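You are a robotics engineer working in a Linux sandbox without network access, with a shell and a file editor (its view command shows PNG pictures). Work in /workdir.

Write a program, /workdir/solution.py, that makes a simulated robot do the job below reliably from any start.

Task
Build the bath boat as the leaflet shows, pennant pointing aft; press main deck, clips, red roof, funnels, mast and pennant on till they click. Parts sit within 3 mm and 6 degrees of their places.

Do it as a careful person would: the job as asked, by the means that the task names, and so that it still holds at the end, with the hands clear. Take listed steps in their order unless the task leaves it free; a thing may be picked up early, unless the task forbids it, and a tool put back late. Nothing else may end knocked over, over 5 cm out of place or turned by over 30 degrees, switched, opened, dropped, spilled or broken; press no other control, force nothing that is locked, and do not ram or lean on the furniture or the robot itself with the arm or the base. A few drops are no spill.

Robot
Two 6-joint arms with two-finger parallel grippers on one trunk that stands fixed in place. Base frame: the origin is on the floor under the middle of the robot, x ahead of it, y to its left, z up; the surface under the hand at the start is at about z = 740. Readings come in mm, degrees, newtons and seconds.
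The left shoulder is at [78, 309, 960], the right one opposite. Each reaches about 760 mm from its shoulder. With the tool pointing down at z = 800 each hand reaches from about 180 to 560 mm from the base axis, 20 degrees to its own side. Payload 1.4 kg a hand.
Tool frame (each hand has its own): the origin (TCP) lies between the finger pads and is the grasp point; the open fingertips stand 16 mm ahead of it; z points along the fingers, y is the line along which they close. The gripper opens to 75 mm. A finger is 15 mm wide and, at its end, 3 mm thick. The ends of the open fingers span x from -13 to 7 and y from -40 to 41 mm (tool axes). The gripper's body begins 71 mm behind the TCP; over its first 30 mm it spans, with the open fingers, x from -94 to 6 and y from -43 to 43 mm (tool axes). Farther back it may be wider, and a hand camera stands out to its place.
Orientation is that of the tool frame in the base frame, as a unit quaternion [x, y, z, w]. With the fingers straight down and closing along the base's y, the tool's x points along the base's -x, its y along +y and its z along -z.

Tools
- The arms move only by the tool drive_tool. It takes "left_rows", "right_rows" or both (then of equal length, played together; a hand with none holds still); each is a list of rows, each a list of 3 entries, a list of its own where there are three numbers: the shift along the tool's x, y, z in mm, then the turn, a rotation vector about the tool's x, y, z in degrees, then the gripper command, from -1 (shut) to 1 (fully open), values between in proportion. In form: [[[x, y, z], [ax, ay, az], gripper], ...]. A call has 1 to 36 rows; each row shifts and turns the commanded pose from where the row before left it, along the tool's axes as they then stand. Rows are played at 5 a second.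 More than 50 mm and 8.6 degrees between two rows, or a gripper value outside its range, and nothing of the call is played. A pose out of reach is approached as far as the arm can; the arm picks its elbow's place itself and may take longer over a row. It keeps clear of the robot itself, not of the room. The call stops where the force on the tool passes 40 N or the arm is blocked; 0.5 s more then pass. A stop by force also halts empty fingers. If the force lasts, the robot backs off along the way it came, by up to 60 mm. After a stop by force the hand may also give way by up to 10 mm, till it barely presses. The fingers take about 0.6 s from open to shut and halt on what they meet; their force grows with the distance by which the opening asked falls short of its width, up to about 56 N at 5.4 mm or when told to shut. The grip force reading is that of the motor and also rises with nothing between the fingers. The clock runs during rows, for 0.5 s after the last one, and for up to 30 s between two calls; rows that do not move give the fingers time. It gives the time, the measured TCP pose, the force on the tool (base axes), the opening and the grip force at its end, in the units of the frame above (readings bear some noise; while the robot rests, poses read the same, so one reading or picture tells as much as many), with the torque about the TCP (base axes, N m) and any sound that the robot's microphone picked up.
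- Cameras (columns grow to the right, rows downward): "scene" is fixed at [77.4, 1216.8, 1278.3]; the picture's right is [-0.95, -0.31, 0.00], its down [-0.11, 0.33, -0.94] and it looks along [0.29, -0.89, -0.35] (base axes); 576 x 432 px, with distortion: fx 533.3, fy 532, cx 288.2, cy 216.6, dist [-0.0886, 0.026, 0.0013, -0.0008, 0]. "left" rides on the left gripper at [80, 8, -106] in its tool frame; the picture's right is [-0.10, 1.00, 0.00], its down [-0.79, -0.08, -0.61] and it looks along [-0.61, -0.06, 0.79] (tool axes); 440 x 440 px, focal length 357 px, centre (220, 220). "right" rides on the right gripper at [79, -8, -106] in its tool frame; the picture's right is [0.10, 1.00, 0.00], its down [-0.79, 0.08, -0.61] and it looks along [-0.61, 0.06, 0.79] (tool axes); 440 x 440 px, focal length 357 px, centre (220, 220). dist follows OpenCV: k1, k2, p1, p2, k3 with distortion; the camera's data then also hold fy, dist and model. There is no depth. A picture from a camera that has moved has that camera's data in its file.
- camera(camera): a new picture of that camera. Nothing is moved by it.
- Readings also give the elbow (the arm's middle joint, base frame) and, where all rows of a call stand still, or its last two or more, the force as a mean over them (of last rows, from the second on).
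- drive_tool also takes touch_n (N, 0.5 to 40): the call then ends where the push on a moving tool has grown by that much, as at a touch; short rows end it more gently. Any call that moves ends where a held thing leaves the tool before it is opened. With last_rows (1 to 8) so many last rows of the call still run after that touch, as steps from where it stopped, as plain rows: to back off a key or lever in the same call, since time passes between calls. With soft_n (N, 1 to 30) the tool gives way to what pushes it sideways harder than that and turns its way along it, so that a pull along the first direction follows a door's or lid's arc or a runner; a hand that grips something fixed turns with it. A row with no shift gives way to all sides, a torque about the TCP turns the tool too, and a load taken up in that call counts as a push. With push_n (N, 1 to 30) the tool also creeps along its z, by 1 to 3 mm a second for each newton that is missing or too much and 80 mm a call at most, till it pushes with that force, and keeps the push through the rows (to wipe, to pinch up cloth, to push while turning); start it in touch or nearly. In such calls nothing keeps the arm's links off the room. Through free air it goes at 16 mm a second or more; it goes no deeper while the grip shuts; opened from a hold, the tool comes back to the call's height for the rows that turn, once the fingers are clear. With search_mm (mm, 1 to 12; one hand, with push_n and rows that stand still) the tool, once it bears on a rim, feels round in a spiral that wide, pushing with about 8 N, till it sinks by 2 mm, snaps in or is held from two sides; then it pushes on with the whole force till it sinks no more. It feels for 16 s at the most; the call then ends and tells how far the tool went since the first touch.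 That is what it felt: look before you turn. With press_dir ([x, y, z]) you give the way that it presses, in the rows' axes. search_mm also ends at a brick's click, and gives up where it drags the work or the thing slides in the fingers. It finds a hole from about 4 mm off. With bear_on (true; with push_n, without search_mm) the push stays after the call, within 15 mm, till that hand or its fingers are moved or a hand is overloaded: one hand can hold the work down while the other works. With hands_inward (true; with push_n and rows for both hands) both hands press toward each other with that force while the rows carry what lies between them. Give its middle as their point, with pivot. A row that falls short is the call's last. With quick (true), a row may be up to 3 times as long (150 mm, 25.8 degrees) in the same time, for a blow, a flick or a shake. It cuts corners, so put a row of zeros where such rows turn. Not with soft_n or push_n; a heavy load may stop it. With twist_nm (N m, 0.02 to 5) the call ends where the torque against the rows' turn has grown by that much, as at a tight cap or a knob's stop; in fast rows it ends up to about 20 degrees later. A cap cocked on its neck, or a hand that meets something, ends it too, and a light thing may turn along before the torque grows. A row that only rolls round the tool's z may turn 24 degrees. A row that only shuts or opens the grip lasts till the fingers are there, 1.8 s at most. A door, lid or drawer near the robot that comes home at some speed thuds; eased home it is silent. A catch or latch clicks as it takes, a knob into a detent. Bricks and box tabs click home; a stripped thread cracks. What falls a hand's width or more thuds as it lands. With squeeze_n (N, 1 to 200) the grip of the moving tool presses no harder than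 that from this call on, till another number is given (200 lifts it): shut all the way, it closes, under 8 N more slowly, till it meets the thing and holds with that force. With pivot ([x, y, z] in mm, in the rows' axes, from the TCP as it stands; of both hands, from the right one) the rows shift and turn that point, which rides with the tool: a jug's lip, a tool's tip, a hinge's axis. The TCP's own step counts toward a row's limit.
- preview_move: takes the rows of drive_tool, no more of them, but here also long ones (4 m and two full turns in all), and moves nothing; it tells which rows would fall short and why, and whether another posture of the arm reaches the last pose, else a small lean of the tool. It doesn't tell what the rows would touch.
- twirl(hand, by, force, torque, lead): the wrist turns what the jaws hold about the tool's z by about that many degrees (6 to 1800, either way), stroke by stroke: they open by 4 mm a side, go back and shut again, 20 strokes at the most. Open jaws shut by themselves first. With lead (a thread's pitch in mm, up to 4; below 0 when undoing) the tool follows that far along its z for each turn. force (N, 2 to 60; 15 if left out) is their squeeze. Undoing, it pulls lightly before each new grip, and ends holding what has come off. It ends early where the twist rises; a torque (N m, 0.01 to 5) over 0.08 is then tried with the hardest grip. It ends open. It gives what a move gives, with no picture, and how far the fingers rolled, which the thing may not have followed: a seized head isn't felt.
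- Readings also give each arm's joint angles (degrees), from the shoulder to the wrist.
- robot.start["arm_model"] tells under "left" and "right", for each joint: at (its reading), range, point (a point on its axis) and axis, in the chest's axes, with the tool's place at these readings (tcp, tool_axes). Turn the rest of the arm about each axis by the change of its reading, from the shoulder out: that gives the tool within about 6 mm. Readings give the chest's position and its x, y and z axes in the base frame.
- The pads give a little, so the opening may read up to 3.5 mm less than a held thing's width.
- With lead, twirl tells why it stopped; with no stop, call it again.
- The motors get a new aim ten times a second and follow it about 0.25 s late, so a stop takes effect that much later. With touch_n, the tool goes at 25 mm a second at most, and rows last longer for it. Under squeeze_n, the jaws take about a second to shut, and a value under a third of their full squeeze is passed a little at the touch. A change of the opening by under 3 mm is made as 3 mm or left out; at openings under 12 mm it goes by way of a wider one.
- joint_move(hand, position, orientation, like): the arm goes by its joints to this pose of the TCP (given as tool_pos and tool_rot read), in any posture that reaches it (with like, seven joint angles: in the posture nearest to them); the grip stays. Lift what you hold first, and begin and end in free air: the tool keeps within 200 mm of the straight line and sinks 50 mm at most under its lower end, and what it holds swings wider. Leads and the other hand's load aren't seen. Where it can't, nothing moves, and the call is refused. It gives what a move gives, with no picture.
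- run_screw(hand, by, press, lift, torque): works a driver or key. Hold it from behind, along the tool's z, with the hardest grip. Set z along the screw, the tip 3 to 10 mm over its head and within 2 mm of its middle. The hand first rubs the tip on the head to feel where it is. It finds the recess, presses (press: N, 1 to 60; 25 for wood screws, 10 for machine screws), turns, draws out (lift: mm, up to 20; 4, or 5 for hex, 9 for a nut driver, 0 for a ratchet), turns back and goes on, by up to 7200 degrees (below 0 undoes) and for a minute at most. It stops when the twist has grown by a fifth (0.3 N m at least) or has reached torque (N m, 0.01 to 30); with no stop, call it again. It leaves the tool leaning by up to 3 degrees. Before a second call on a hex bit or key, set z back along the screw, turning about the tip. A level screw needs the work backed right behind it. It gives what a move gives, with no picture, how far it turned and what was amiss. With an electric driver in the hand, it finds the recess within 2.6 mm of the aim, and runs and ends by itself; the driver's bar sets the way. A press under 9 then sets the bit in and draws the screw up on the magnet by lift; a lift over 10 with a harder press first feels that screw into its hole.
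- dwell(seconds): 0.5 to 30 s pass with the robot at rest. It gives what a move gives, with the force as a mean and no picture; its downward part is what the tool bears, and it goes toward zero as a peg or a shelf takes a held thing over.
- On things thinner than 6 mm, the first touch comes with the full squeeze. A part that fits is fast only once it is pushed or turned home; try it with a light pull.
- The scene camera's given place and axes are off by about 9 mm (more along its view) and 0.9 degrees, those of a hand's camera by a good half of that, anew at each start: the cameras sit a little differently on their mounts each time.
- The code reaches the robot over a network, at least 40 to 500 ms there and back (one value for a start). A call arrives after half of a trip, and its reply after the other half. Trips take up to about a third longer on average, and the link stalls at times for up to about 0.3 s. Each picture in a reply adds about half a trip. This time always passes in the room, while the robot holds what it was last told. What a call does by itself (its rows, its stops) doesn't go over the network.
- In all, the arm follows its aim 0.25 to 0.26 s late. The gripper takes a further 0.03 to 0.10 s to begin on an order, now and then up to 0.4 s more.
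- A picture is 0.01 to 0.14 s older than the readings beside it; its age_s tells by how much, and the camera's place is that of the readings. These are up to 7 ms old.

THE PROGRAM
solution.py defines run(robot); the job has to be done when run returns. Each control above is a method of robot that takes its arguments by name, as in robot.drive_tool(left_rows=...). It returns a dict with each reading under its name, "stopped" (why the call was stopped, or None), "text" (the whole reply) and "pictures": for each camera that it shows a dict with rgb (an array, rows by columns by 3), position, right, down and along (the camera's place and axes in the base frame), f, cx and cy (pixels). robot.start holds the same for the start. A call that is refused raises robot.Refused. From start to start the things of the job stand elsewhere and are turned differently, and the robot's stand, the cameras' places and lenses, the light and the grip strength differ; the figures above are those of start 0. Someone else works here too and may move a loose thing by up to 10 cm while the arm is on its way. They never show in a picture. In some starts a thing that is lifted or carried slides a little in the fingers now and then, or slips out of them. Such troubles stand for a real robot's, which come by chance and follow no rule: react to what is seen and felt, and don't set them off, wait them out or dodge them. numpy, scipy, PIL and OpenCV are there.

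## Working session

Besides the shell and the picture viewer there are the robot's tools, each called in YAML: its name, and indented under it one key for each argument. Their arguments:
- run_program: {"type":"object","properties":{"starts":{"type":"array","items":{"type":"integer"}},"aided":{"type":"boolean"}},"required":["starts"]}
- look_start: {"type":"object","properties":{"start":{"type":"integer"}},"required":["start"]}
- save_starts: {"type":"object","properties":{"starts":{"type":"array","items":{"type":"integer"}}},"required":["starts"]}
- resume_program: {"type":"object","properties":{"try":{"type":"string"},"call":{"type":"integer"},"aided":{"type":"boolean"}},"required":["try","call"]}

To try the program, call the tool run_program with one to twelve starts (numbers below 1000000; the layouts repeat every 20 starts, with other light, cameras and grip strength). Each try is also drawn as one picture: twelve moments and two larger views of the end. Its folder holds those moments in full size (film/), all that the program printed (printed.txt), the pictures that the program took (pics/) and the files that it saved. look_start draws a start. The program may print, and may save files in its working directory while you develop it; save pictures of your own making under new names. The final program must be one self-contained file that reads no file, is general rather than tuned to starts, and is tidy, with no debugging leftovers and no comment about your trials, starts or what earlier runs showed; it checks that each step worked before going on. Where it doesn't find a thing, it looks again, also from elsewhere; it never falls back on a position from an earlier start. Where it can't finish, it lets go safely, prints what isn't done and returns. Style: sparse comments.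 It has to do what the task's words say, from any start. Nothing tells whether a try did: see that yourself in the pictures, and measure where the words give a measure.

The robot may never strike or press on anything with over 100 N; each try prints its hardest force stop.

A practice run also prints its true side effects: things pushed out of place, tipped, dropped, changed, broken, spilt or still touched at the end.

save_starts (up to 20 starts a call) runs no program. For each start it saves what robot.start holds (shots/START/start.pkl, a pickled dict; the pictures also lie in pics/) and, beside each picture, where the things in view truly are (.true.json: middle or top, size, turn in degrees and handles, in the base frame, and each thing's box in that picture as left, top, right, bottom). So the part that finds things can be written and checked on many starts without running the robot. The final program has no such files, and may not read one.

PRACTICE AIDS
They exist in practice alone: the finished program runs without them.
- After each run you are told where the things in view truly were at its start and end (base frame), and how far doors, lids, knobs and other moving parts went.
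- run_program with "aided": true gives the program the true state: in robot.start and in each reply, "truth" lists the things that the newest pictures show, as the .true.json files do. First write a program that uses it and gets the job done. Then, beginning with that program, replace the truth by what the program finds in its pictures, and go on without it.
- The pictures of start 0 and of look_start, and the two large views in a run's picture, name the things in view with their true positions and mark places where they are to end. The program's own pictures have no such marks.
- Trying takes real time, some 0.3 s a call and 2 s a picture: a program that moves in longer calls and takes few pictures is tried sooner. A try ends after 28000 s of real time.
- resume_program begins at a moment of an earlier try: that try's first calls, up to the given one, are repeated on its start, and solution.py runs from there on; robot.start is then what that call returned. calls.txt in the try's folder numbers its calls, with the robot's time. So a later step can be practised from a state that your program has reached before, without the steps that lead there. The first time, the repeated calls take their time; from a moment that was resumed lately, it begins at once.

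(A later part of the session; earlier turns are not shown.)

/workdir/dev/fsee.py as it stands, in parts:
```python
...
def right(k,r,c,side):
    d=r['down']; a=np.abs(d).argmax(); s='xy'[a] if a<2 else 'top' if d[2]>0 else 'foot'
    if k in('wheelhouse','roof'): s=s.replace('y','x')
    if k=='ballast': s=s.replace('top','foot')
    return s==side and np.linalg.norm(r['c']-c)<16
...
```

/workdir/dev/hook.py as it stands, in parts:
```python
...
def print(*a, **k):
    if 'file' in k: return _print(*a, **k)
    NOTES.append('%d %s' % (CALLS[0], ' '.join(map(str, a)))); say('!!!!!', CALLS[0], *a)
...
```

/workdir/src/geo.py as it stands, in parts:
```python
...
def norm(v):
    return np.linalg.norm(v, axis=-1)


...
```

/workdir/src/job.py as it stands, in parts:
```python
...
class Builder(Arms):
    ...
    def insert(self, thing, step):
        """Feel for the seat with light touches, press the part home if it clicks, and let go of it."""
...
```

```bash
cd /workdir; cat src/plan.py; cat src/kin.py
```

```text
from world import *


PALM = np.array([[-94, -65, -200], [10, 65, -54]])
LENS = np.array([[-22, -22, -28], [22, 22, 4]])
SPARE_ROOM = ((490, 120), (490, 50), (490, -20), (540, 50), (300, 390), (300, -300))


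def raised(T, by):
    return pose(p=(0, 0, by)) @ T


def facing(heading, pitch):
    return rot('z', heading) @ rot('y', -pitch) @ DOWN


def box_gap(points, low, high):
    return np.maximum(np.subtract(low, points), np.subtract(points, high)).max(1)


def lowest(hand, T, opening=75, load=None):
    """Height of the lowest point of the gripper at pose T, and of its load."""
    corners = np.array([[5.1, 3, 16], [-2.7, 3, 16], [8, 4, 13], [-98, 24, -48], [10, 24, -54]]) + [0, opening / 2, 0]
    lens = apply(hand.mount, list(product(*LENS.T)))
    carried = [apply(load.local, load.shape.V)] if load else []
    return apply(T, np.vstack([corners, corners * [1, -1, 1], lens, *carried]))[:, 2].min()


def clearance(hand, T, points, opening, closed, floor):
    """Least distance to the points and to the floor, as the fingers at pose T close from one opening to another.

    What is far from the fingertips is known less well and counts as nearer."""
    bottom = lowest(hand, T, opening)
    p = apply(inv(T), points[(points[:, 2] > bottom - 30) & (np.abs(points - T[:3, 3]).max(1) < 180)])
    x, y, z = p[:, 0], np.abs(p[:, 1]), p[:, 2]
    far, outer = np.interp(z, FINGER[:, 0], FINGER[:, 2]), np.interp(z, FINGER[:, 0], FINGER[:, 4])
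    slant = np.interp(z, (-46, -30), (0.4, 0.74))
    fingers = np.max([z - 16, x - 8.5, (far - x) * slant, closed / 2 - y, (y - opening / 2 - outer) * 0.95], 0)
    gaps = np.min([fingers, box_gap(p, *PALM), box_gap(apply(inv(hand.mount), p), *LENS)], 0)
    return np.min(gaps - np.clip(0.07 * (norm(p - FINGERTIP) - 40), 0, 4), initial=bottom - floor)


def floor_under(shape, T):
    return np.clip(apply(T, shape.V)[:, 2].min(), TABLE, TRAY)


def ceiling(world, way):
    """A height above all that stands near a way or might have been pushed onto it."""
    tops, spots = [TRAY + (50 if all(thing.trust for thing in world.things) else 90)], np.array(way)[:, :2, 3]
    for thing in world.known():
        if not isinstance(thing.parent, Hand) and norm(spots - thing.centre[:2]).min() < 170 + thing.shape.radius:
            tops.append(apply(thing.pose, thing.shape.V)[:, 2].max())
    return max(tops) + 12


def margin(hand, T):
    return posture(hand.side, hand.reading_for(T))[2]


def bearing(side, point):
    x, y = np.subtract(point[:2], BASES[side][:2])
    return np.degrees(np.arctan2(y, x))


def sweep(side, start, end):
    """Poses from one to the other, on an arc about the arm's base and without a turn past the wrist's stop."""
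    base = BASES[side]

    def polar(T):
        x, y, z = T[:3, 3] - base
        heading = bearing(side, T[:3, 3])
        R = rot('z', -heading) @ T[:3, :3] @ DOWN
        lean = Rotation.from_matrix(R @ rot('z', -yaw_of(R))).as_rotvec(degrees=True)
        return np.r_[np.hypot(x, y), z, heading, yaw_of(R), lean]

    def cartesian(q):
        R = Rotation.from_rotvec(q[4:], degrees=True).as_matrix() @ rot('z', q[3]) @ DOWN
        return at(*base, q[2]) @ pose(R, (q[0], 0, q[1]))

    a, b = polar(start), polar(end)
    n = int(max(norm(start[:3, 3] - end[:3, 3]) / 30, norm((b - a)[3:]) / 12)) + 1
    return [cartesian(a + (b - a) * k / n) for k in range(1, n + 1)]


def above(hand, T, height, load=None):
    """The pose, raised till hand and load are above a height and leaned about the fingertips as the arm needs."""
    tip, best = apply(T, FINGERTIP), (-np.inf, T)
    heading = rot('z', bearing(hand.side, tip))
    for lean in (0, 4, -4, 8, -8, 14, -14, 20, 28, 36, 45):
        R = heading @ rot('y', -lean) @ heading.T
        leaned = pose(R, tip - R @ tip) @ T
        leaned = raised(leaned, max(height - lowest(hand, leaned, hand.opening if load else 75, load), 0))
        best = max(best, (margin(hand, leaned), leaned), key=lambda option: option[0])
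        if best[0] > 4:
            break
    return best[1]


def route(world, hand, goal, load=None):
    """Straight up, over everything, and down to the goal."""
    way = [hand.pose, *sweep(hand.side, hand.pose, goal)]
    height = ceiling(world, way)
    path = [above(hand, T, height, load) for T in way]
    climb = [above(hand, raised(hand.pose, 30), TABLE, load)] if path[0][2, 3] > hand.pose[2, 3] + 40 else []
    return [*climb, *path, goal] if path[-1][2, 3] > goal[2, 3] + 3 else [*climb, *path[:-1], goal]


def viewpoint(world, hand, spot, distance, turn=0):
    """A pose from which a spot shows just below the fingers, or None."""
    for farther, pitch in product((0, 30, 60, 90), range(10, 50, 5)):
        R = facing(bearing(hand.side, spot) + turn, pitch)
        T = pose(R, spot - R @ apply(hand.mount, (distance + farther) * unit(np.array([0, -0.32, 1]))))
        if margin(hand, T) > 10 and lowest(hand, T) > ceiling(world, [T]):
            return T
    return None


def next_try(sight, lags):
    """Where to feel for a seat next.

    A picture is least sure along the line of sight. A part that stopped lower than its seat's rim is
    taken to be that much nearer on this line; the tries spiral round the place that follows from it."""
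    if not lags:
        return np.zeros(3)
    along, k = unit(sight * [1, 1, 0]), len(lags) - 1
    middle = np.clip(np.median(lags) * norm(sight[:2]) / abs(sight[2]), -2.5, 2.5) * (0.6 if k else 1)
    u, v, _ = np.sqrt(k) * rot('z', 137.5 * k + 42.5)[0]
    return (middle + 0.85 * u) * along + 0.5 * v * np.cross(UP, along)


def free_spots(world, thing):
    """The places on the bare table where a part would have the most room, the best first."""
    points = world.obstacles([thing])[::5, :2]
    spots = [np.array([x, y, TABLE]) for x, y in SPARE_ROOM]
    rooms = [min(norm(points - spot[:2]).min() - thing.shape.radius, 45) for spot in spots]
    return [spot for spot, room in zip(spots, rooms) if room > max(rooms) - 15]


class Grasp:
    """A hand's hold on a part, and the pose to which it can carry it."""

    def __init__(self, hand, hold, width, goal, cost, spin=0):
        self.hand, self.hold, self.width, self.goal, self.cost, self.spin = hand, hold, width, goal, cost, spin
        self.opening, self.reading, self.stopover = min(width + 14, 75) if width else 0, 0.0, False

    def resembles(self, other):
        return self.hand is other.hand and norm(untwist(inv(self.hold) @ other.hold)) < 12


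def cheapest(world, thing, grasps, failed=(), pressing=False):
    """The best of the grasps that has room both where the thing is and where it is to go."""
    others = world.obstacles([thing]), world.obstacles([t for t in world.known() if t.rests_on(thing)])
    best = None
    for grasp in sorted(grasps, key=lambda grasp: grasp.cost):
        if best and grasp.cost > best.cost:
            break
        hand, places = grasp.hand, (thing.pose, grasp.goal)
        if any(margin(hand, raised(T @ grasp.hold, by)) < 5 for T in places for by in (0, 45)):
            continue
        if pressing and margin(hand, straining(hand.side, grasp.goal @ grasp.hold, grasp.goal[:3, 3], 30)) < 2:
            grasp.cost += 3
        gap = min(clearance(hand, raised(T @ grasp.hold, by), points, grasp.opening, grasp.width - 3,
                            floor_under(thing.shape, T)) + 5 * (by > 0)
                  for T, points in zip(places, others) for by in (0, 20))
        grasp.cost += 0.6 * max(6 - gap, 0) + 2 * sum(map(grasp.resembles, failed))
        if gap > 0.5 and (best is None or grasp.cost < best.cost):
            best = grasp
    return best


def grasps_to(goal, hands, thing, grips, spins=(0,), pressing=False):
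    """Ways within reach to hold an upright thing and bring it to a goal, which may be turned by one of the spins."""
    for rank, (point, width, headings) in enumerate(grips):
        for heading, pitch, hand in product(headings, range(-5, 50, 5), hands):
            R = facing(heading, pitch)
            hold = pose(R, point - R @ (FINGERTIP if width else FINGER_END))
            room = posture(hand.side, thing.pose @ hold)[2]
            for spin in spins if room > 0 else ():
                T = goal @ at(yaw=spin) @ hold
                least = min(room, posture(hand.side, T)[2])
                if least > 0:
                    cost = min(rank, 1) + 3 * (rank > 2) + abs(pitch - 8) / 15 + 75 / (least + 4)
                    cost += 5 * bool(spin) + abs(spin) / 60
                    cost += pressing * 4 * np.abs(give(hand.side, T, goal[:3, 3])[3:]).sum()
                    yield Grasp(hand, hold, width, goal @ at(yaw=spin), cost, spin)


def turns_left(kind, down):
    """How many quarter turns between the fingers bring a part from this side onto its foot."""
    side = np.abs(down).argmax()
    if side == 2:
        return 2 * (down[2] > 0)
    return 1 if any(axis == 1 - side for *_, axis in TURNING_GRIPS.get(kind, ())) else 2


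def turning_holds(thing):
    """Holds from above on a tumbled part, with width and cost; the closing line should be one worth turning about."""
    kind, down = thing.kind, -thing.pose[2, :3]
    for point, width, axis in TURNING_GRIPS.get(kind, ()):
        frame = (rot('z', 90), np.eye(3), rot('x', 90))[axis]
        futile = min(turns_left(kind, sign * np.cross(frame[:, 1], down)) for sign in (1, -1)) >= turns_left(kind, down)
        for heading, pitch, depth in product(ACROSS, range(0, 360, 5), (4, 1)):
            R = frame @ facing(heading, pitch)
            if abs(down[axis]) < 0.5 and R[:, 2] @ down > 0.55:
                yield pose(R, point - R @ (FINGERTIP - depth * UP)), width, 10 * futile - depth / 3


def grasps_to_turn(spots, hands, thing):
    """Ways to turn a tumbled part about the line along which the fingers close, and let it down on the table.

    One that lies too awkwardly for this is first laid down unturned, with that line toward the arm."""
    shape, down, floor = thing.shape, -thing.pose[2, :3], floor_under(thing.shape, thing.pose)
    body = apply(thing.pose, shape.skin[::3])
    for (hold, width, awkward), hand in product(turning_holds(thing), hands):
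        T = thing.pose @ hold
        room = posture(hand.side, T)[2]
        if room < 5 or clearance(hand, T, body, width + 14, width + 3, floor) < 0.5:
            continue
        for pitch in range(-55, 80, 5):
            downs = [hold[:3, :3] @ -facing(0, pitch + error)[2] for error in (0, -5, 5)]
            sides = [shape.falls_on(d) for d in downs]
            left, fall = max(turns_left(thing.kind, side) for side in sides), np.degrees(norm(sides[0] - downs[0]))
            gains = fall < 35 and left < turns_left(thing.kind, down)
            elsewhere = [spot for spot in spots if norm(spot - thing.centre) > 60 and norm(downs[0] - down) < 0.05]
            cost = 20 * left + fall / 3 + awkward + 3 * abs(T[2, 0] - 0.2) + abs(pitch) / 30
            for spot, turn in product(spots if gains else elsewhere, (90, -90, 70, -70)):
                goal = shape.laid(facing(bearing(hand.side, spot) + turn, pitch) @ hold[:3, :3].T, spot)
                least = min(room, posture(hand.side, goal @ hold)[2])
                if least > 5 and lowest(hand, goal @ hold, width + 14) > TABLE + 1:
                    yield Grasp(hand, hold, width, goal, cost + 2 * (abs(turn) < 90) + 75 / (least + 4))
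from parts import *

UP = np.array([0.0, 0.0, 1.0])
DOWN = np.diag([-1.0, 1.0, -1.0])
BASES = {'left': np.array([60.0, 300.0, 960.0]), 'right': np.array([60.0, -300.0, 960.0])}
UPPER_ARM, FOREARM = 264.0, 252.3
JOINT_STIFFNESS = np.array([6.0, 7.0, 5.5, 0.2, 0.2, 0.17])  # N m per degree


def posture(side, T):
    """Axes of the six joints, points on them, and the least margin to a limit (degrees or mm)."""
    base = BASES[side]
    x, _, z = T[:3, :3].T
    wrist = apply(T, [-44, 0, -166.5])
    out = unit((wrist - base) * [1, 1, 0])
    across = np.array([-out[1], out[0], 0])
    link = unit(z - across * (across @ z))
    knuckle, shoulder = wrist - 73.8 * link, base + 20 * out
    span = norm(knuckle - shoulder)
    rise = np.arctan2(knuckle[2] - shoulder[2], (knuckle - shoulder) @ out)
    rise += np.arccos(np.clip((UPPER_ARM ** 2 + span ** 2 - FOREARM ** 2) / (2 * UPPER_ARM * span), -1, 1))
    elbow = shoulder + UPPER_ARM * (np.cos(rise) * out + np.sin(rise) * UP)
    fore = unit(knuckle - elbow)
    sway = (link @ out) * -UP + link[2] * out
    pitch = np.degrees(np.arctan2(fore @ -sway, fore @ link))
    roll = np.degrees(np.arctan2(np.cross(sway, x) @ z, sway @ x))
    off_body = (apply(T, [[80, 0, -106], [0, 0, 0]])[:, ::2] - [[192, 878], [230, 870]]).max(1).min()
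    off_other_arm = norm(T[:2, 3] - base[:2] * [1, -1]) - 290
    margin = min(UPPER_ARM + FOREARM - span, span - 200, 88 - abs(pitch - 13.75), 118 - abs(roll),
                 70 - abs(np.degrees(np.arcsin(across @ z))), off_body, off_other_arm)
    axes = np.array([UP, across, across, across, sway, z])
    return axes, np.array([base, shoulder, elbow, knuckle, wrist, wrist]), margin


def sways(side, T):
    """Whether the arm is stretched so far that it swings on for a second after a move."""
    points = posture(side, T)[1]
    return norm(points[3] - points[1]) > 460


def bent(T, axes, points, degrees):
    turns = Rotation.from_rotvec(axes * degrees[:, None], degrees=True).as_matrix()
    for R, point in zip(turns[::-1], points[::-1]):
        T = pose(R, point - R @ point) @ T
    return T


def give(side, T, point, force=-UP):
    """Degrees by which the joints yield when the hand exerts a force at a point."""
    axes, points, _ = posture(side, T)
    return np.cross(axes, point - points) @ force / 1000 / JOINT_STIFFNESS


def straining(side, T, point, force, share=0.7, sideways=np.zeros(3)):
    """The aim at which a hand that is held at T pushes down at a point; the wrist is given a share of its part."""
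    axes, points, _ = posture(side, T)
    down = force * give(side, T, point) * np.repeat([1, share], 3)
    return bent(T, axes, points, down + give(side, T, point, sideways))
```

```bash
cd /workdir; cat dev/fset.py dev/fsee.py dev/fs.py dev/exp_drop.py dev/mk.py
```

```text
import sys,time; sys.path.insert(0,'/workdir/src'); sys.path.insert(0,'/workdir/dev')
from dbg import *
import world
U=(0,0,1);D=(0,0,-1);S=None
# run, kind, looks, centre, down-side in part frame (abs x/y or signed z)
SET=[('038_start49','cabin',[19,22,23,24],(256,60,756),'top'),('038_start49','cabin',[28,29],(299,397,780),'x'),('038_start49','cabin',[34,35],(539,48,755),'foot'),
('041_start4','cabin',[110,111,113,115],(502,274,770),'foot'),('041_start0','motor',[21,22,25,26,27],(383,158,795),'foot'),('041_start3','motor',[21,22,23,27],(453,197,758),'y'),
('041_start2','ballast',[34,35],(508,245,756),'y'),('041_start2','ballast',[41],(489,120,750),'foot'),('041_start2','cabin',[94,95],(527,176,755),'foot'),('041_start2','sun deck',[107,108],(500,-11,752),'foot'),
('041_start2','wheelhouse',[134,135],(603,-223,762),'x'),('041_start2','wheelhouse',[141],(299,-305,755),'foot'),('041_start2','roof',[154,155],(536,-62,746),'top'),('041_start2','roof',[161],(301,-301,747),'top'),
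('041_start2','roof',[167],(491,43,762),'x'),('041_start2','roof',[174],(300,389,747),'foot'),('041_start4','motor',[21,22],(450,370,756),'top'),('041_start4','motor',[28,30],(298,397,765),'x'),('041_start4','ballast',[53,54],(584,85,750),'foot'),
('041_start2','deck',[53,54],(625,363,754),'foot'),
('039_start40','cabin',[10,11],(497,454,759),'foot'),('039_start40','motor',[11],(424,365,756),'foot'),('039_start40','ballast',[10,11],(420,450,754),'foot'),('039_start40','sun deck',[7,8,9],(649,-163,756),'foot'),
('039_start40','wheelhouse',[6,7,8],(650,-258,757),'foot'),('039_start40','roof',[6,7,8],(652,-333,749),'foot')]
if __name__=='__main__':
    out=[]; part=int(sys.argv[1]); _l=View.likeness; rec=[]
    def lk(self,thing,T,scene):
        m=_l(self,thing,T,scene); f=sys._getframe(1).f_locals; P=f['T']
        rec.append(dict(score=f['fit'].score,pts=f['fit'].points,col=m[0],stray=m[1],perched=f['perched'],c=apply(P,thing.shape.centre),down=-P[2,:3],bears=self.world.bears(thing,P),share=self.share(thing,T,scene),P=P)); return m
    View.likeness=lk; cache={}; world.FIRST_FIT=0.42
    for run,kind,ids,c,side in sorted(SET)[part::2]:
        if run not in cache: cache={run:load_log(run)}
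        for i in ids:
            l=cache[run][i]; w=world_before(l); h=w.hands[l['side']]
            t=[t for t in w.things if t.kind==kind][0]; t.parent,t.trust,t.fallen=None,0.0,True
            v=View(w,h,cv2.imdecode(l['rgb'],1)); v.follow_all(); v.rate(); rec.clear(); t0=time.time(); v.fallen_sightings(t,v.scene())
            out.append((run,kind,i,c,side,list(rec),time.time()-t0))
    pickle.dump(out,open(f'/tmp/fset{part}.pkl','wb'))
import pickle,numpy as np,sys
R=sorted(pickle.load(open('/tmp/fset0.pkl','rb'))+pickle.load(open('/tmp/fset1.pkl','rb')),key=lambda r:r[:3])
def right(k,r,c,side):
    d=r['down']; a=np.abs(d).argmax(); s='xy'[a] if a<2 else 'top' if d[2]>0 else 'foot'
    if k in('wheelhouse','roof'): s=s.replace('y','x')
    if k=='ballast': s=s.replace('top','foot')
    return s==side and np.linalg.norm(r['c']-c)<16
if __name__=='__main__':
  for run,k,i,c,side,rec,t in R:
    rec=[r for r in rec if r['bears']]; key=lambda r:r['pts']*(r['score']*r['col']*np.exp(-4*r['stray']))**3
    f=lambda rs:'%.2f %3d c%.2f s%.3f p%d ev%3.0f'%(*[max(rs,key=key)[x] for x in('score','pts','col','stray','perched')],key(max(rs,key=key))) if rs else '-'.ljust(30)
    print(run[1:3]+run[9:],k[:6].ljust(6),'%3d'%i,side.ljust(4),f([r for r in rec if right(k,r,c,side)]),'|',f([r for r in rec if not right(k,r,c,side)]),'%.0fs'%t)
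"""fs.py RUN kind ids : replay the search for a fallen thing on logged pictures -> /tmp/m.png"""
import sys,time; sys.path.insert(0,'/workdir/src'); sys.path.insert(0,'/workdir/dev')
from dbg import *
np.set_printoptions(precision=1,suppress=True,linewidth=200)
ims=[]; args=[a for a in sys.argv[1:] if a!='v']
_cm=View.colour_match
def cm(self,thing,T,scene):
    m=_cm(self,thing,T,scene); f=sys._getframe(1).f_locals
    if 'v' in sys.argv and 'fit' in f: P=f['T']; print('      p%d score %.2f pts %d col %.2f ev %.0f'%(f['perched'],f['fit'].score,f['fit'].points,m,f['fit'].points*(f['fit'].score*m)**3),apply(P,thing.shape.centre),'down',-P[2,:3]*10,'zaxis',P[:3,2]*10)
    return m
View.colour_match=cm
for run,kind,ids in zip(args[::3],args[1::3],args[2::3]):
  L=load_log(run)
  for i in [j for x in ids.split(',') for j in range(int(x.split('-')[0]),int(x.split('-')[-1])+1)]:
    l=L[i]; w=world_before(l); h=w.hands[l['side']]; rgb=cv2.imdecode(l['rgb'],1)
    t=[t for t in w.things if t.kind==kind and not t.placed][0]; t.parent,t.trust,t.fallen=None,0.0,True
    t0=time.time(); v=View(w,h,rgb); v.follow_all(); v.rate(); v.search()
    print(run,i,'%.1fs'%(time.time()-t0),*(('trust %.2f'%t.trust,t.centre,'down',-t.pose[2,:3]*10,'zaxis',t.pose[:3,2]*10,'sd',np.sqrt(np.diag(w.cov)[t.slot])) if t.trust else ('-',)))
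    ims.append(draw(v,rgb,1))
montage(ims,5,'/tmp/m.png',300)

DROP = ['motor', 'ballast', 'deck', 'cabin', 'sun deck', 'wheelhouse', 'roof']
_insert = Builder.insert
def insert(self, thing, step):
    if step.name in DROP:
        DROP.remove(step.name)
        rng = np.random.default_rng(int(abs(self.robot.start['left_tool_pos'][0]) * 10) + len(DROP) + SEED)
        hand = thing.parent
        self.make_room(hand, step)
        T = raised(self.place_for(step), step.depth + 35) @ inv(thing.local)
        path = route(self.world, hand, above(hand, T, ceiling(self.world, [T]), thing), thing)
        k = int(rng.integers(1, len(path)))
        self.drive(hand, path[:k], step=35)
        self.drive(hand, path[k:k + 2], OPEN, step=35, rest=2)
        say('   dropped at', thing.pose[:3, 3], k, len(path))
        self.lose(thing, 'was dropped on purpose')
    return _insert(self, thing, step)
Builder.insert = insert
SEED = 0
"""mk.py [final] [stop=name] [resume=path] [exp=file] : builds ../solution.py"""
import sys,re
a=dict(x.split('=',1) if '=' in x else (x,1) for x in sys.argv[1:])
mods=['geo','vis','parts','kin','world','plan','job']
out=''
for m in mods:
    s=open(f'/workdir/src/{m}.py').read()
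    s=re.sub(r'^from (%s) import \*\n'%'|'.join(mods),'',s,flags=re.M).strip('\n')
    out+=s+'\n\n\n'
out=out.rstrip('\n')+'\n'
if 'final' not in a:
    out+=f"\nSTOP_AT={a.get('stop')!r}\nRESUME={a.get('resume')!r}\nSAVE_WORLD={'save' in a}\n"+open('/workdir/dev/hook.py').read()
    out+='''
import sys as _sys, types as _types
_m = _types.ModuleType('solmod'); _m.__dict__.update(globals()); _sys.modules['solmod'] = _m
for _c in [v for v in list(globals().values()) if isinstance(v, type) and v.__module__ == Builder.__module__]: _c.__module__ = 'solmod'
Frame.__reduce__ = lambda s: 'TABLE_TOP'
Thing.__getstate__ = lambda s: {k: v for k, v in s.__dict__.items() if k != 'shape'}
Thing.__setstate__ = lambda s, d: s.__dict__.update(d, shape=SHAPES[d['kind']])
'''
    if 'exp' in a: out+=open(a['exp']).read()
open('/workdir/solution.py','w').write(out)
compile(out,'solution.py','exec')
```

```bash
cd /workdir; export OMP_NUM_THREADS=1 OPENBLAS_NUM_THREADS=1; ls -la /tmp/fset*.pkl; cat > dev/fsee2.py <<'E'
import sys; sys.path.insert(0,'/workdir/dev')
from fsee import *
def tilt(r): return np.degrees(np.arccos(np.clip(-r['down'][2],-1,1)))
def run(pp,a,cp,per,til,thr,show=False):
    ok=bad=none=0; m=[]
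    for run,k,i,c,side,rec,t in R:
        rec=[r for r in rec if r['bears'] and r['score']*r['col']>thr]
        key=lambda r:r['pts']**pp*r['score']*r['col']**cp*np.exp(-a*r['stray'])*(per if r['perched'] else 1)*(til if tilt(r)>45 else 1)
        near=[r for r in rec if np.linalg.norm(r['c']-c)<60]
        if not near: none+=1; 
        else:
            b=max(near,key=key)
            g=right(k,b,c,side); ok+=g; bad+=not g
            if show and not g: print(run,k,i,side,c,'got',b['c'].round(),(b['down']).round(1),'%.2f %d c%.2f s%.3f p%d'%(b['score'],b['pts'],b['col'],b['stray'],b['perched']))
        if show and not near: print(run,k,i,'none')
    return ok,bad,none
if __name__=='__main__':
    import itertools
    res=[(run(*p),p) for p in itertools.product((0,0.1,0.2,0.33),(0,2,4,6),(0.5,1),(0.8,0.87,0.93),(0.85,0.92,0.97),(0.3,))]
    res.sort(key=lambda x:-x[0][0])
    for r in res[:14]: print(r)
    run(*res[0][1],show=True)
E
python3 dev/fsee2.py
```

```text
-rw-r--r-- 1 agent agent 177123 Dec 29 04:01 /tmp/fset0.pkl
-rw-r--r-- 1 agent agent 177957 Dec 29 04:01 /tmp/fset1.pkl
((np.int64(42), 11, 5), (0, 2, 0.5, 0.8, 0.92, 0.3))
((np.int64(42), 11, 5), (0, 2, 0.5, 0.87, 0.92, 0.3))
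((np.int64(42), 11, 5), (0, 2, 1, 0.8, 0.92, 0.3))
((np.int64(41), 12, 5), (0, 2, 0.5, 0.8, 0.85, 0.3))
((np.int64(41), 12, 5), (0, 2, 0.5, 0.8, 0.97, 0.3))
((np.int64(41), 12, 5), (0, 2, 0.5, 0.87, 0.85, 0.3))
((np.int64(41), 12, 5), (0, 2, 0.5, 0.87, 0.97, 0.3))
((np.int64(41), 12, 5), (0, 2, 0.5, 0.93, 0.92, 0.3))
((np.int64(41), 12, 5), (0, 2, 1, 0.8, 0.85, 0.3))
((np.int64(41), 12, 5), (0, 2, 1, 0.8, 0.97, 0.3))
((np.int64(41), 12, 5), (0, 2, 1, 0.87, 0.92, 0.3))
((np.int64(41), 12, 5), (0, 2, 1, 0.93, 0.92, 0.3))
((np.int64(41), 12, 5), (0, 4, 0.5, 0.8, 0.85, 0.3))
((np.int64(41), 12, 5), (0, 4, 0.5, 0.87, 0.85, 0.3))
038_start49 cabin 24 none
039_start40 ballast 10 none
039_start40 cabin 10 none
039_start40 roof 6 foot (652, -333, 749) got [ 619. -341.  748.] [-0.   0.1 -1. ] 0.77 91 c0.86 s0.139 p0
039_start40 roof 8 none
039_start40 sun deck 7 foot (649, -163, 756) got [ 613. -191.  784.] [-0.8 -0.2  0.6] 0.50 107 c0.98 s0.137 p1
039_start40 wheelhouse 6 none
041_start0 motor 21 foot (383, 158, 795) got [404. 158. 770.] [-0.   0.1 -1. ] 0.55 222 c0.72 s0.066 p1
041_start0 motor 22 foot (383, 158, 795) got [403. 149. 773.] [ 0.1  0.1 -1. ] 0.50 226 c0.71 s0.055 p1
041_start0 motor 25 foot (383, 158, 795) got [419. 154. 771.] [-0.1  0.5  0.9] 0.47 132 c0.67 s0.086 p1
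041_start0 motor 26 foot (383, 158, 795) got [403. 159. 771.] [ 0.  -0.1 -1. ] 0.55 234 c0.73 s0.061 p1
041_start0 motor 27 foot (383, 158, 795) got [400. 157. 772.] [-0.   0.1 -1. ] 0.54 234 c0.76 s0.074 p1
041_start2 ballast 34 y (508, 245, 756) got [522. 250. 765.] [ 0.   0.8 -0.5] 0.60 99 c0.95 s0.145 p1
041_start2 wheelhouse 134 x (603, -223, 762) got [ 598. -241.  762.] [ 1. -0. -0.] 0.85 259 c0.89 s0.068 p0
041_start2 wheelhouse 135 x (603, -223, 762) got [ 598. -242.  762.] [ 1. -0.  0.] 0.81 307 c0.93 s0.045 p0
041_start4 cabin 115 foot (502, 274, 770) got [502. 274. 769.] [0.  0.6 0.8] 0.83 386 c0.93 s0.038 p1
```

```bash
cd /workdir; export OMP_NUM_THREADS=1 OPENBLAS_NUM_THREADS=1; cat > /tmp/a.py <<'E'
import sys; sys.path.insert(0,'/workdir/dev')
import fsee2
from fsee2 import *
R[:]=[(a,k,i,{('041_start0','motor'):(403,157,771)}.get((a,k),(598,-241,762) if i in(134,135) else c),s,rec,t) for a,k,i,c,s,rec,t in R]
key=lambda r:r['pts']**0.05*r['score']*r['col']**0.5*np.exp(-2.5*r['stray'])*(0.85 if r['perched'] else 1)*(0.92 if tilt(r)>45 else 1)
for run,k,i,c,side,rec,t in R:
    rec=[r for r in rec if r['bears']]
    near=[r for r in rec if np.linalg.norm(r['c']-c)<60]; far=[r for r in rec if np.linalg.norm(r['c']-c)>=60]
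    f=lambda rs:'%.2f %3d c%.2f s%.3f p%d ev%.2f'%(*[max(rs,key=key)[x] for x in('score','pts','col','stray','perched')],key(max(rs,key=key))) if rs else '-'.ljust(32)
    print(run[1:3]+run[9:],k[:6].ljust(6),'%3d'%i,side.ljust(4),f([r for r in near if right(k,r,c,side)]),'|',f([r for r in near if not right(k,r,c,side)]),'|',f(far))
E
python3 /tmp/a.py; grep -i -n "cabin" runs/041_start4/printed.txt | tail -5; ls runs/041_start4 | head -20
```

```text
3849 cabin   19 top  0.52 502 c0.76 s0.155 p0 ev0.38 | 0.42 367 c0.74 s0.378 p0 ev0.19 | -                               
3849 cabin   22 top  0.75 336 c0.81 s0.205 p0 ev0.50 | 0.83 224 c0.80 s0.369 p0 ev0.39 | -                               
3849 cabin   23 top  0.80 328 c0.86 s0.176 p0 ev0.59 | 0.88 229 c0.86 s0.264 p0 ev0.55 | -                               
3849 cabin   24 top  -                                | -                                | -                               
3849 cabin   28 x    0.80 299 c0.75 s0.061 p0 ev0.73 | 0.45 225 c0.52 s0.152 p1 ev0.23 | -                               
3849 cabin   29 x    0.81 167 c0.75 s0.073 p0 ev0.69 | 0.51 124 c0.53 s0.263 p0 ev0.25 | -                               
3849 cabin   34 foot 0.87 322 c0.96 s0.013 p0 ev1.10 | 0.69 453 c0.96 s0.014 p0 ev0.82 | 0.44 215 c0.87 s0.139 p1 ev0.29
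3849 cabin   35 foot 0.99  72 c0.99 s0.006 p0 ev1.21 | 0.63 156 c0.99 s0.007 p0 ev0.73 | 0.47 285 c0.79 s0.365 p1 ev0.18
3940 ballas  10 foot -                                | -                                | 0.64  98 c0.93 s0.206 p1 ev0.39
3940 ballas  11 foot 0.77 192 c0.91 s0.001 p0 ev0.96 | 0.67 204 c0.98 s0.034 p0 ev0.73 | 0.47 169 c1.00 s0.002 p0 ev0.61
3940 cabin   10 foot -                                | -                                | -                               
3940 cabin   11 foot 0.94 285 c0.95 s0.008 p0 ev1.19 | 0.73 438 c0.95 s0.015 p0 ev0.86 | -                               
3940 motor   11 foot 0.81 280 c0.91 s0.052 p0 ev0.90 | 0.83 184 c0.77 s0.164 p0 ev0.58 | -                               
3940 roof     6 foot -                                | 0.77  91 c0.86 s0.139 p0 ev0.63 | 0.54 163 c0.72 s0.035 p1 ev0.42
3940 roof     7 foot 0.97 125 c0.96 s0.069 p0 ev1.01 | 0.77 192 c0.95 s0.069 p0 ev0.75 | -                               
3940 roof     8 foot -                                | -                                | -                               
3940 sun de   7 foot -                                | 0.50 107 c0.98 s0.137 p1 ev0.35 | -                               
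3940 sun de   8 foot 0.91 240 c0.95 s0.131 p0 ev0.84 | 0.55 239 c0.97 s0.144 p1 ev0.39 | 0.56 238 c0.92 s0.183 p1 ev0.35
3940 sun de   9 foot 0.91 153 c0.91 s0.088 p0 ev0.89 | 0.64 185 c0.95 s0.094 p1 ev0.50 | 0.51 213 c0.74 s0.151 p1 ev0.31
3940 wheelh   6 foot -                                | 0.50 170 c0.57 s0.110 p0 ev0.34 | 0.44 125 c0.74 s0.127 p1 ev0.28
3940 wheelh   7 foot 0.70 121 c0.84 s0.094 p1 ev0.55 | 0.58 198 c0.86 s0.065 p1 ev0.46 | -                               
3940 wheelh   8 foot 0.91 186 c0.93 s0.046 p0 ev1.02 | 0.75 278 c0.93 s0.035 p0 ev0.81 | -                               
410 motor   21 foot 0.55 222 c0.72 s0.066 p1 ev0.44 | 0.51 123 c0.59 s0.157 p1 ev0.26 | -                               
410 motor   22 foot 0.50 226 c0.71 s0.055 p1 ev0.40 | 0.56  97 c0.68 s0.220 p1 ev0.26 | -                               
410 motor   25 foot -                                | 0.47 132 c0.67 s0.086 p1 ev0.31 | -                               
410 motor   26 foot 0.55 234 c0.73 s0.061 p1 ev0.46 | 0.53 149 c0.59 s0.152 p1 ev0.28 | -                               
410 motor   27 foot 0.54 234 c0.76 s0.074 p1 ev0.43 | 0.56 145 c0.67 s0.195 p1 ev0.28 | -                               
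412 ballas  34 y    -                                | 0.60  99 c0.95 s0.145 p1 ev0.40 | 0.50  98 c0.73 s0.141 p0 ev0.35
412 ballas  35 y    0.77 200 c0.87 s0.019 p0 ev0.81 | 0.60 202 c0.84 s0.201 p0 ev0.44 | 0.67 144 c0.94 s0.040 p1 ev0.64
412 ballas  41 foot 0.83 162 c0.92 s0.057 p0 ev0.89 | 0.73  87 c0.99 s0.055 p1 ev0.62 | 0.72  73 c0.97 s0.161 p1 ev0.50
412 cabin   94 foot 0.95 198 c0.95 s0.075 p0 ev1.00 | 0.78 277 c0.96 s0.061 p0 ev0.80 | -                               
412 cabin   95 foot 0.86 224 c0.93 s0.007 p0 ev1.06 | 0.68 336 c0.93 s0.005 p0 ev0.79 | -                               
412 deck    53 foot 0.84 408 c0.96 s0.072 p0 ev0.92 | 0.85 183 c0.96 s0.199 p0 ev0.60 | 0.64 118 c0.98 s0.027 p0 ev0.69
412 deck    54 foot 0.90 569 c0.97 s0.076 p0 ev1.01 | 0.74 258 c0.92 s0.222 p0 ev0.49 | 0.46 141 c0.77 s0.036 p0 ev0.44
412 roof   154 top  0.89 288 c0.94 s0.043 p0 ev0.95 | 0.88 165 c0.93 s0.248 p0 ev0.59 | -                               
412 roof   155 top  0.90 343 c0.96 s0.066 p0 ev0.92 | 0.90 195 c0.95 s0.277 p0 ev0.57 | -                               
412 roof   161 top  0.88 284 c0.97 s0.127 p0 ev0.77 | 0.94 159 c0.97 s0.301 p0 ev0.56 | -                               
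412 roof   167 x    0.90 162 c0.94 s0.052 p0 ev0.91 | -                                | -                               
412 roof   174 foot 0.95 159 c0.96 s0.026 p0 ev1.13 | 0.76 238 c0.96 s0.026 p0 ev0.85 | -                               
412 sun de 107 foot 0.84 322 c0.90 s0.069 p0 ev0.89 | 0.56 303 c0.90 s0.137 p1 ev0.43 | -                               
412 sun de 108 foot 0.64 339 c0.89 s0.075 p0 ev0.67 | 0.44 317 c0.88 s0.161 p1 ev0.31 | -                               
412 wheelh 134 x    0.85 259 c0.89 s0.068 p0 ev0.82 | 0.46 197 c0.74 s0.260 p1 ev0.23 | -                               
412 wheelh 135 x    0.81 307 c0.93 s0.045 p0 ev0.85 | 0.47 234 c0.79 s0.202 p0 ev0.33 | -                               
412 wheelh 141 foot 0.69 205 c0.78 s0.013 p0 ev0.77 | 0.59 273 c0.78 s0.012 p0 ev0.62 | -                               
413 motor   21 y    0.58 225 c0.69 s0.048 p0 ev0.51 | -                                | -                               
413 motor   22 y    0.52 276 c0.69 s0.040 p0 ev0.48 | 0.53 134 c0.86 s0.138 p1 ev0.35 | -                               
413 motor   23 y    0.73 285 c0.87 s0.128 p0 ev0.60 | 0.67 153 c0.71 s0.184 p1 ev0.36 | -                               
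413 motor   27 y    0.52 277 c0.66 s0.049 p0 ev0.45 | 0.54 149 c0.83 s0.156 p1 ev0.34 | -                               
414 ballas  53 foot 0.94 123 c0.79 s0.017 p0 ev1.01 | 0.65 125 c0.78 s0.159 p0 ev0.45 | -                               
414 ballas  54 foot 0.82 209 c0.85 s0.028 p0 ev0.92 | 0.59 211 c0.81 s0.064 p1 ev0.51 | -                               
414 cabin  110 foot 0.76 298 c0.87 s0.109 p1 ev0.61 | 0.73 397 c0.89 s0.065 p1 ev0.62 | -                               
414 cabin  111 foot 0.85 328 c0.82 s0.044 p1 ev0.78 | 0.82 413 c0.83 s0.033 p1 ev0.73 | -                               
414 cabin  113 foot 0.88  85 c0.98 s0.061 p1 ev0.80 | 0.56 132 c0.96 s0.065 p1 ev0.47 | -                               
414 cabin  115 foot 0.77 298 c0.89 s0.096 p1 ev0.65 | 0.83 386 c0.93 s0.038 p1 ev0.76 | -                               
414 motor   21 top  0.88 195 c0.94 s0.054 p0 ev0.90 | 0.60 270 c0.78 s0.053 p0 ev0.61 | -                               
414 motor   22 top  0.92 178 c0.97 s0.062 p0 ev0.92 | 0.64 309 c0.78 s0.063 p0 ev0.64 | -                               
414 motor   28 x    0.68 146 c0.65 s0.117 p0 ev0.48 | 0.60 130 c0.68 s0.077 p1 ev0.41 | -                               
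414 motor   30 x    0.66 145 c0.62 s0.162 p0 ev0.41 | 0.58 159 c0.71 s0.085 p1 ev0.40 | -                               
12:377 Trouble: the cabin was dropped on purpose
19:694 Not fitted: cabin, sun deck, life ring, wheelhouse, roof, orange sailor, green sailor, blue sailor, mast, port funnel, starboard funnel,
calls.txt
ck_148.pkl
ck_158.pkl
ck_213.pkl
ck_223.pkl
ck_255.pkl
ck_282.pkl
ck_323.pkl
ck_34.pkl
ck_362.pkl
ck_377.pkl
ck_413.pkl
ck_469.pkl
ck_525.pkl
ck_57.pkl
ck_581.pkl
ck_637.pkl
ck_84.pkl
ck_90.pkl
ck_96.pkl
```

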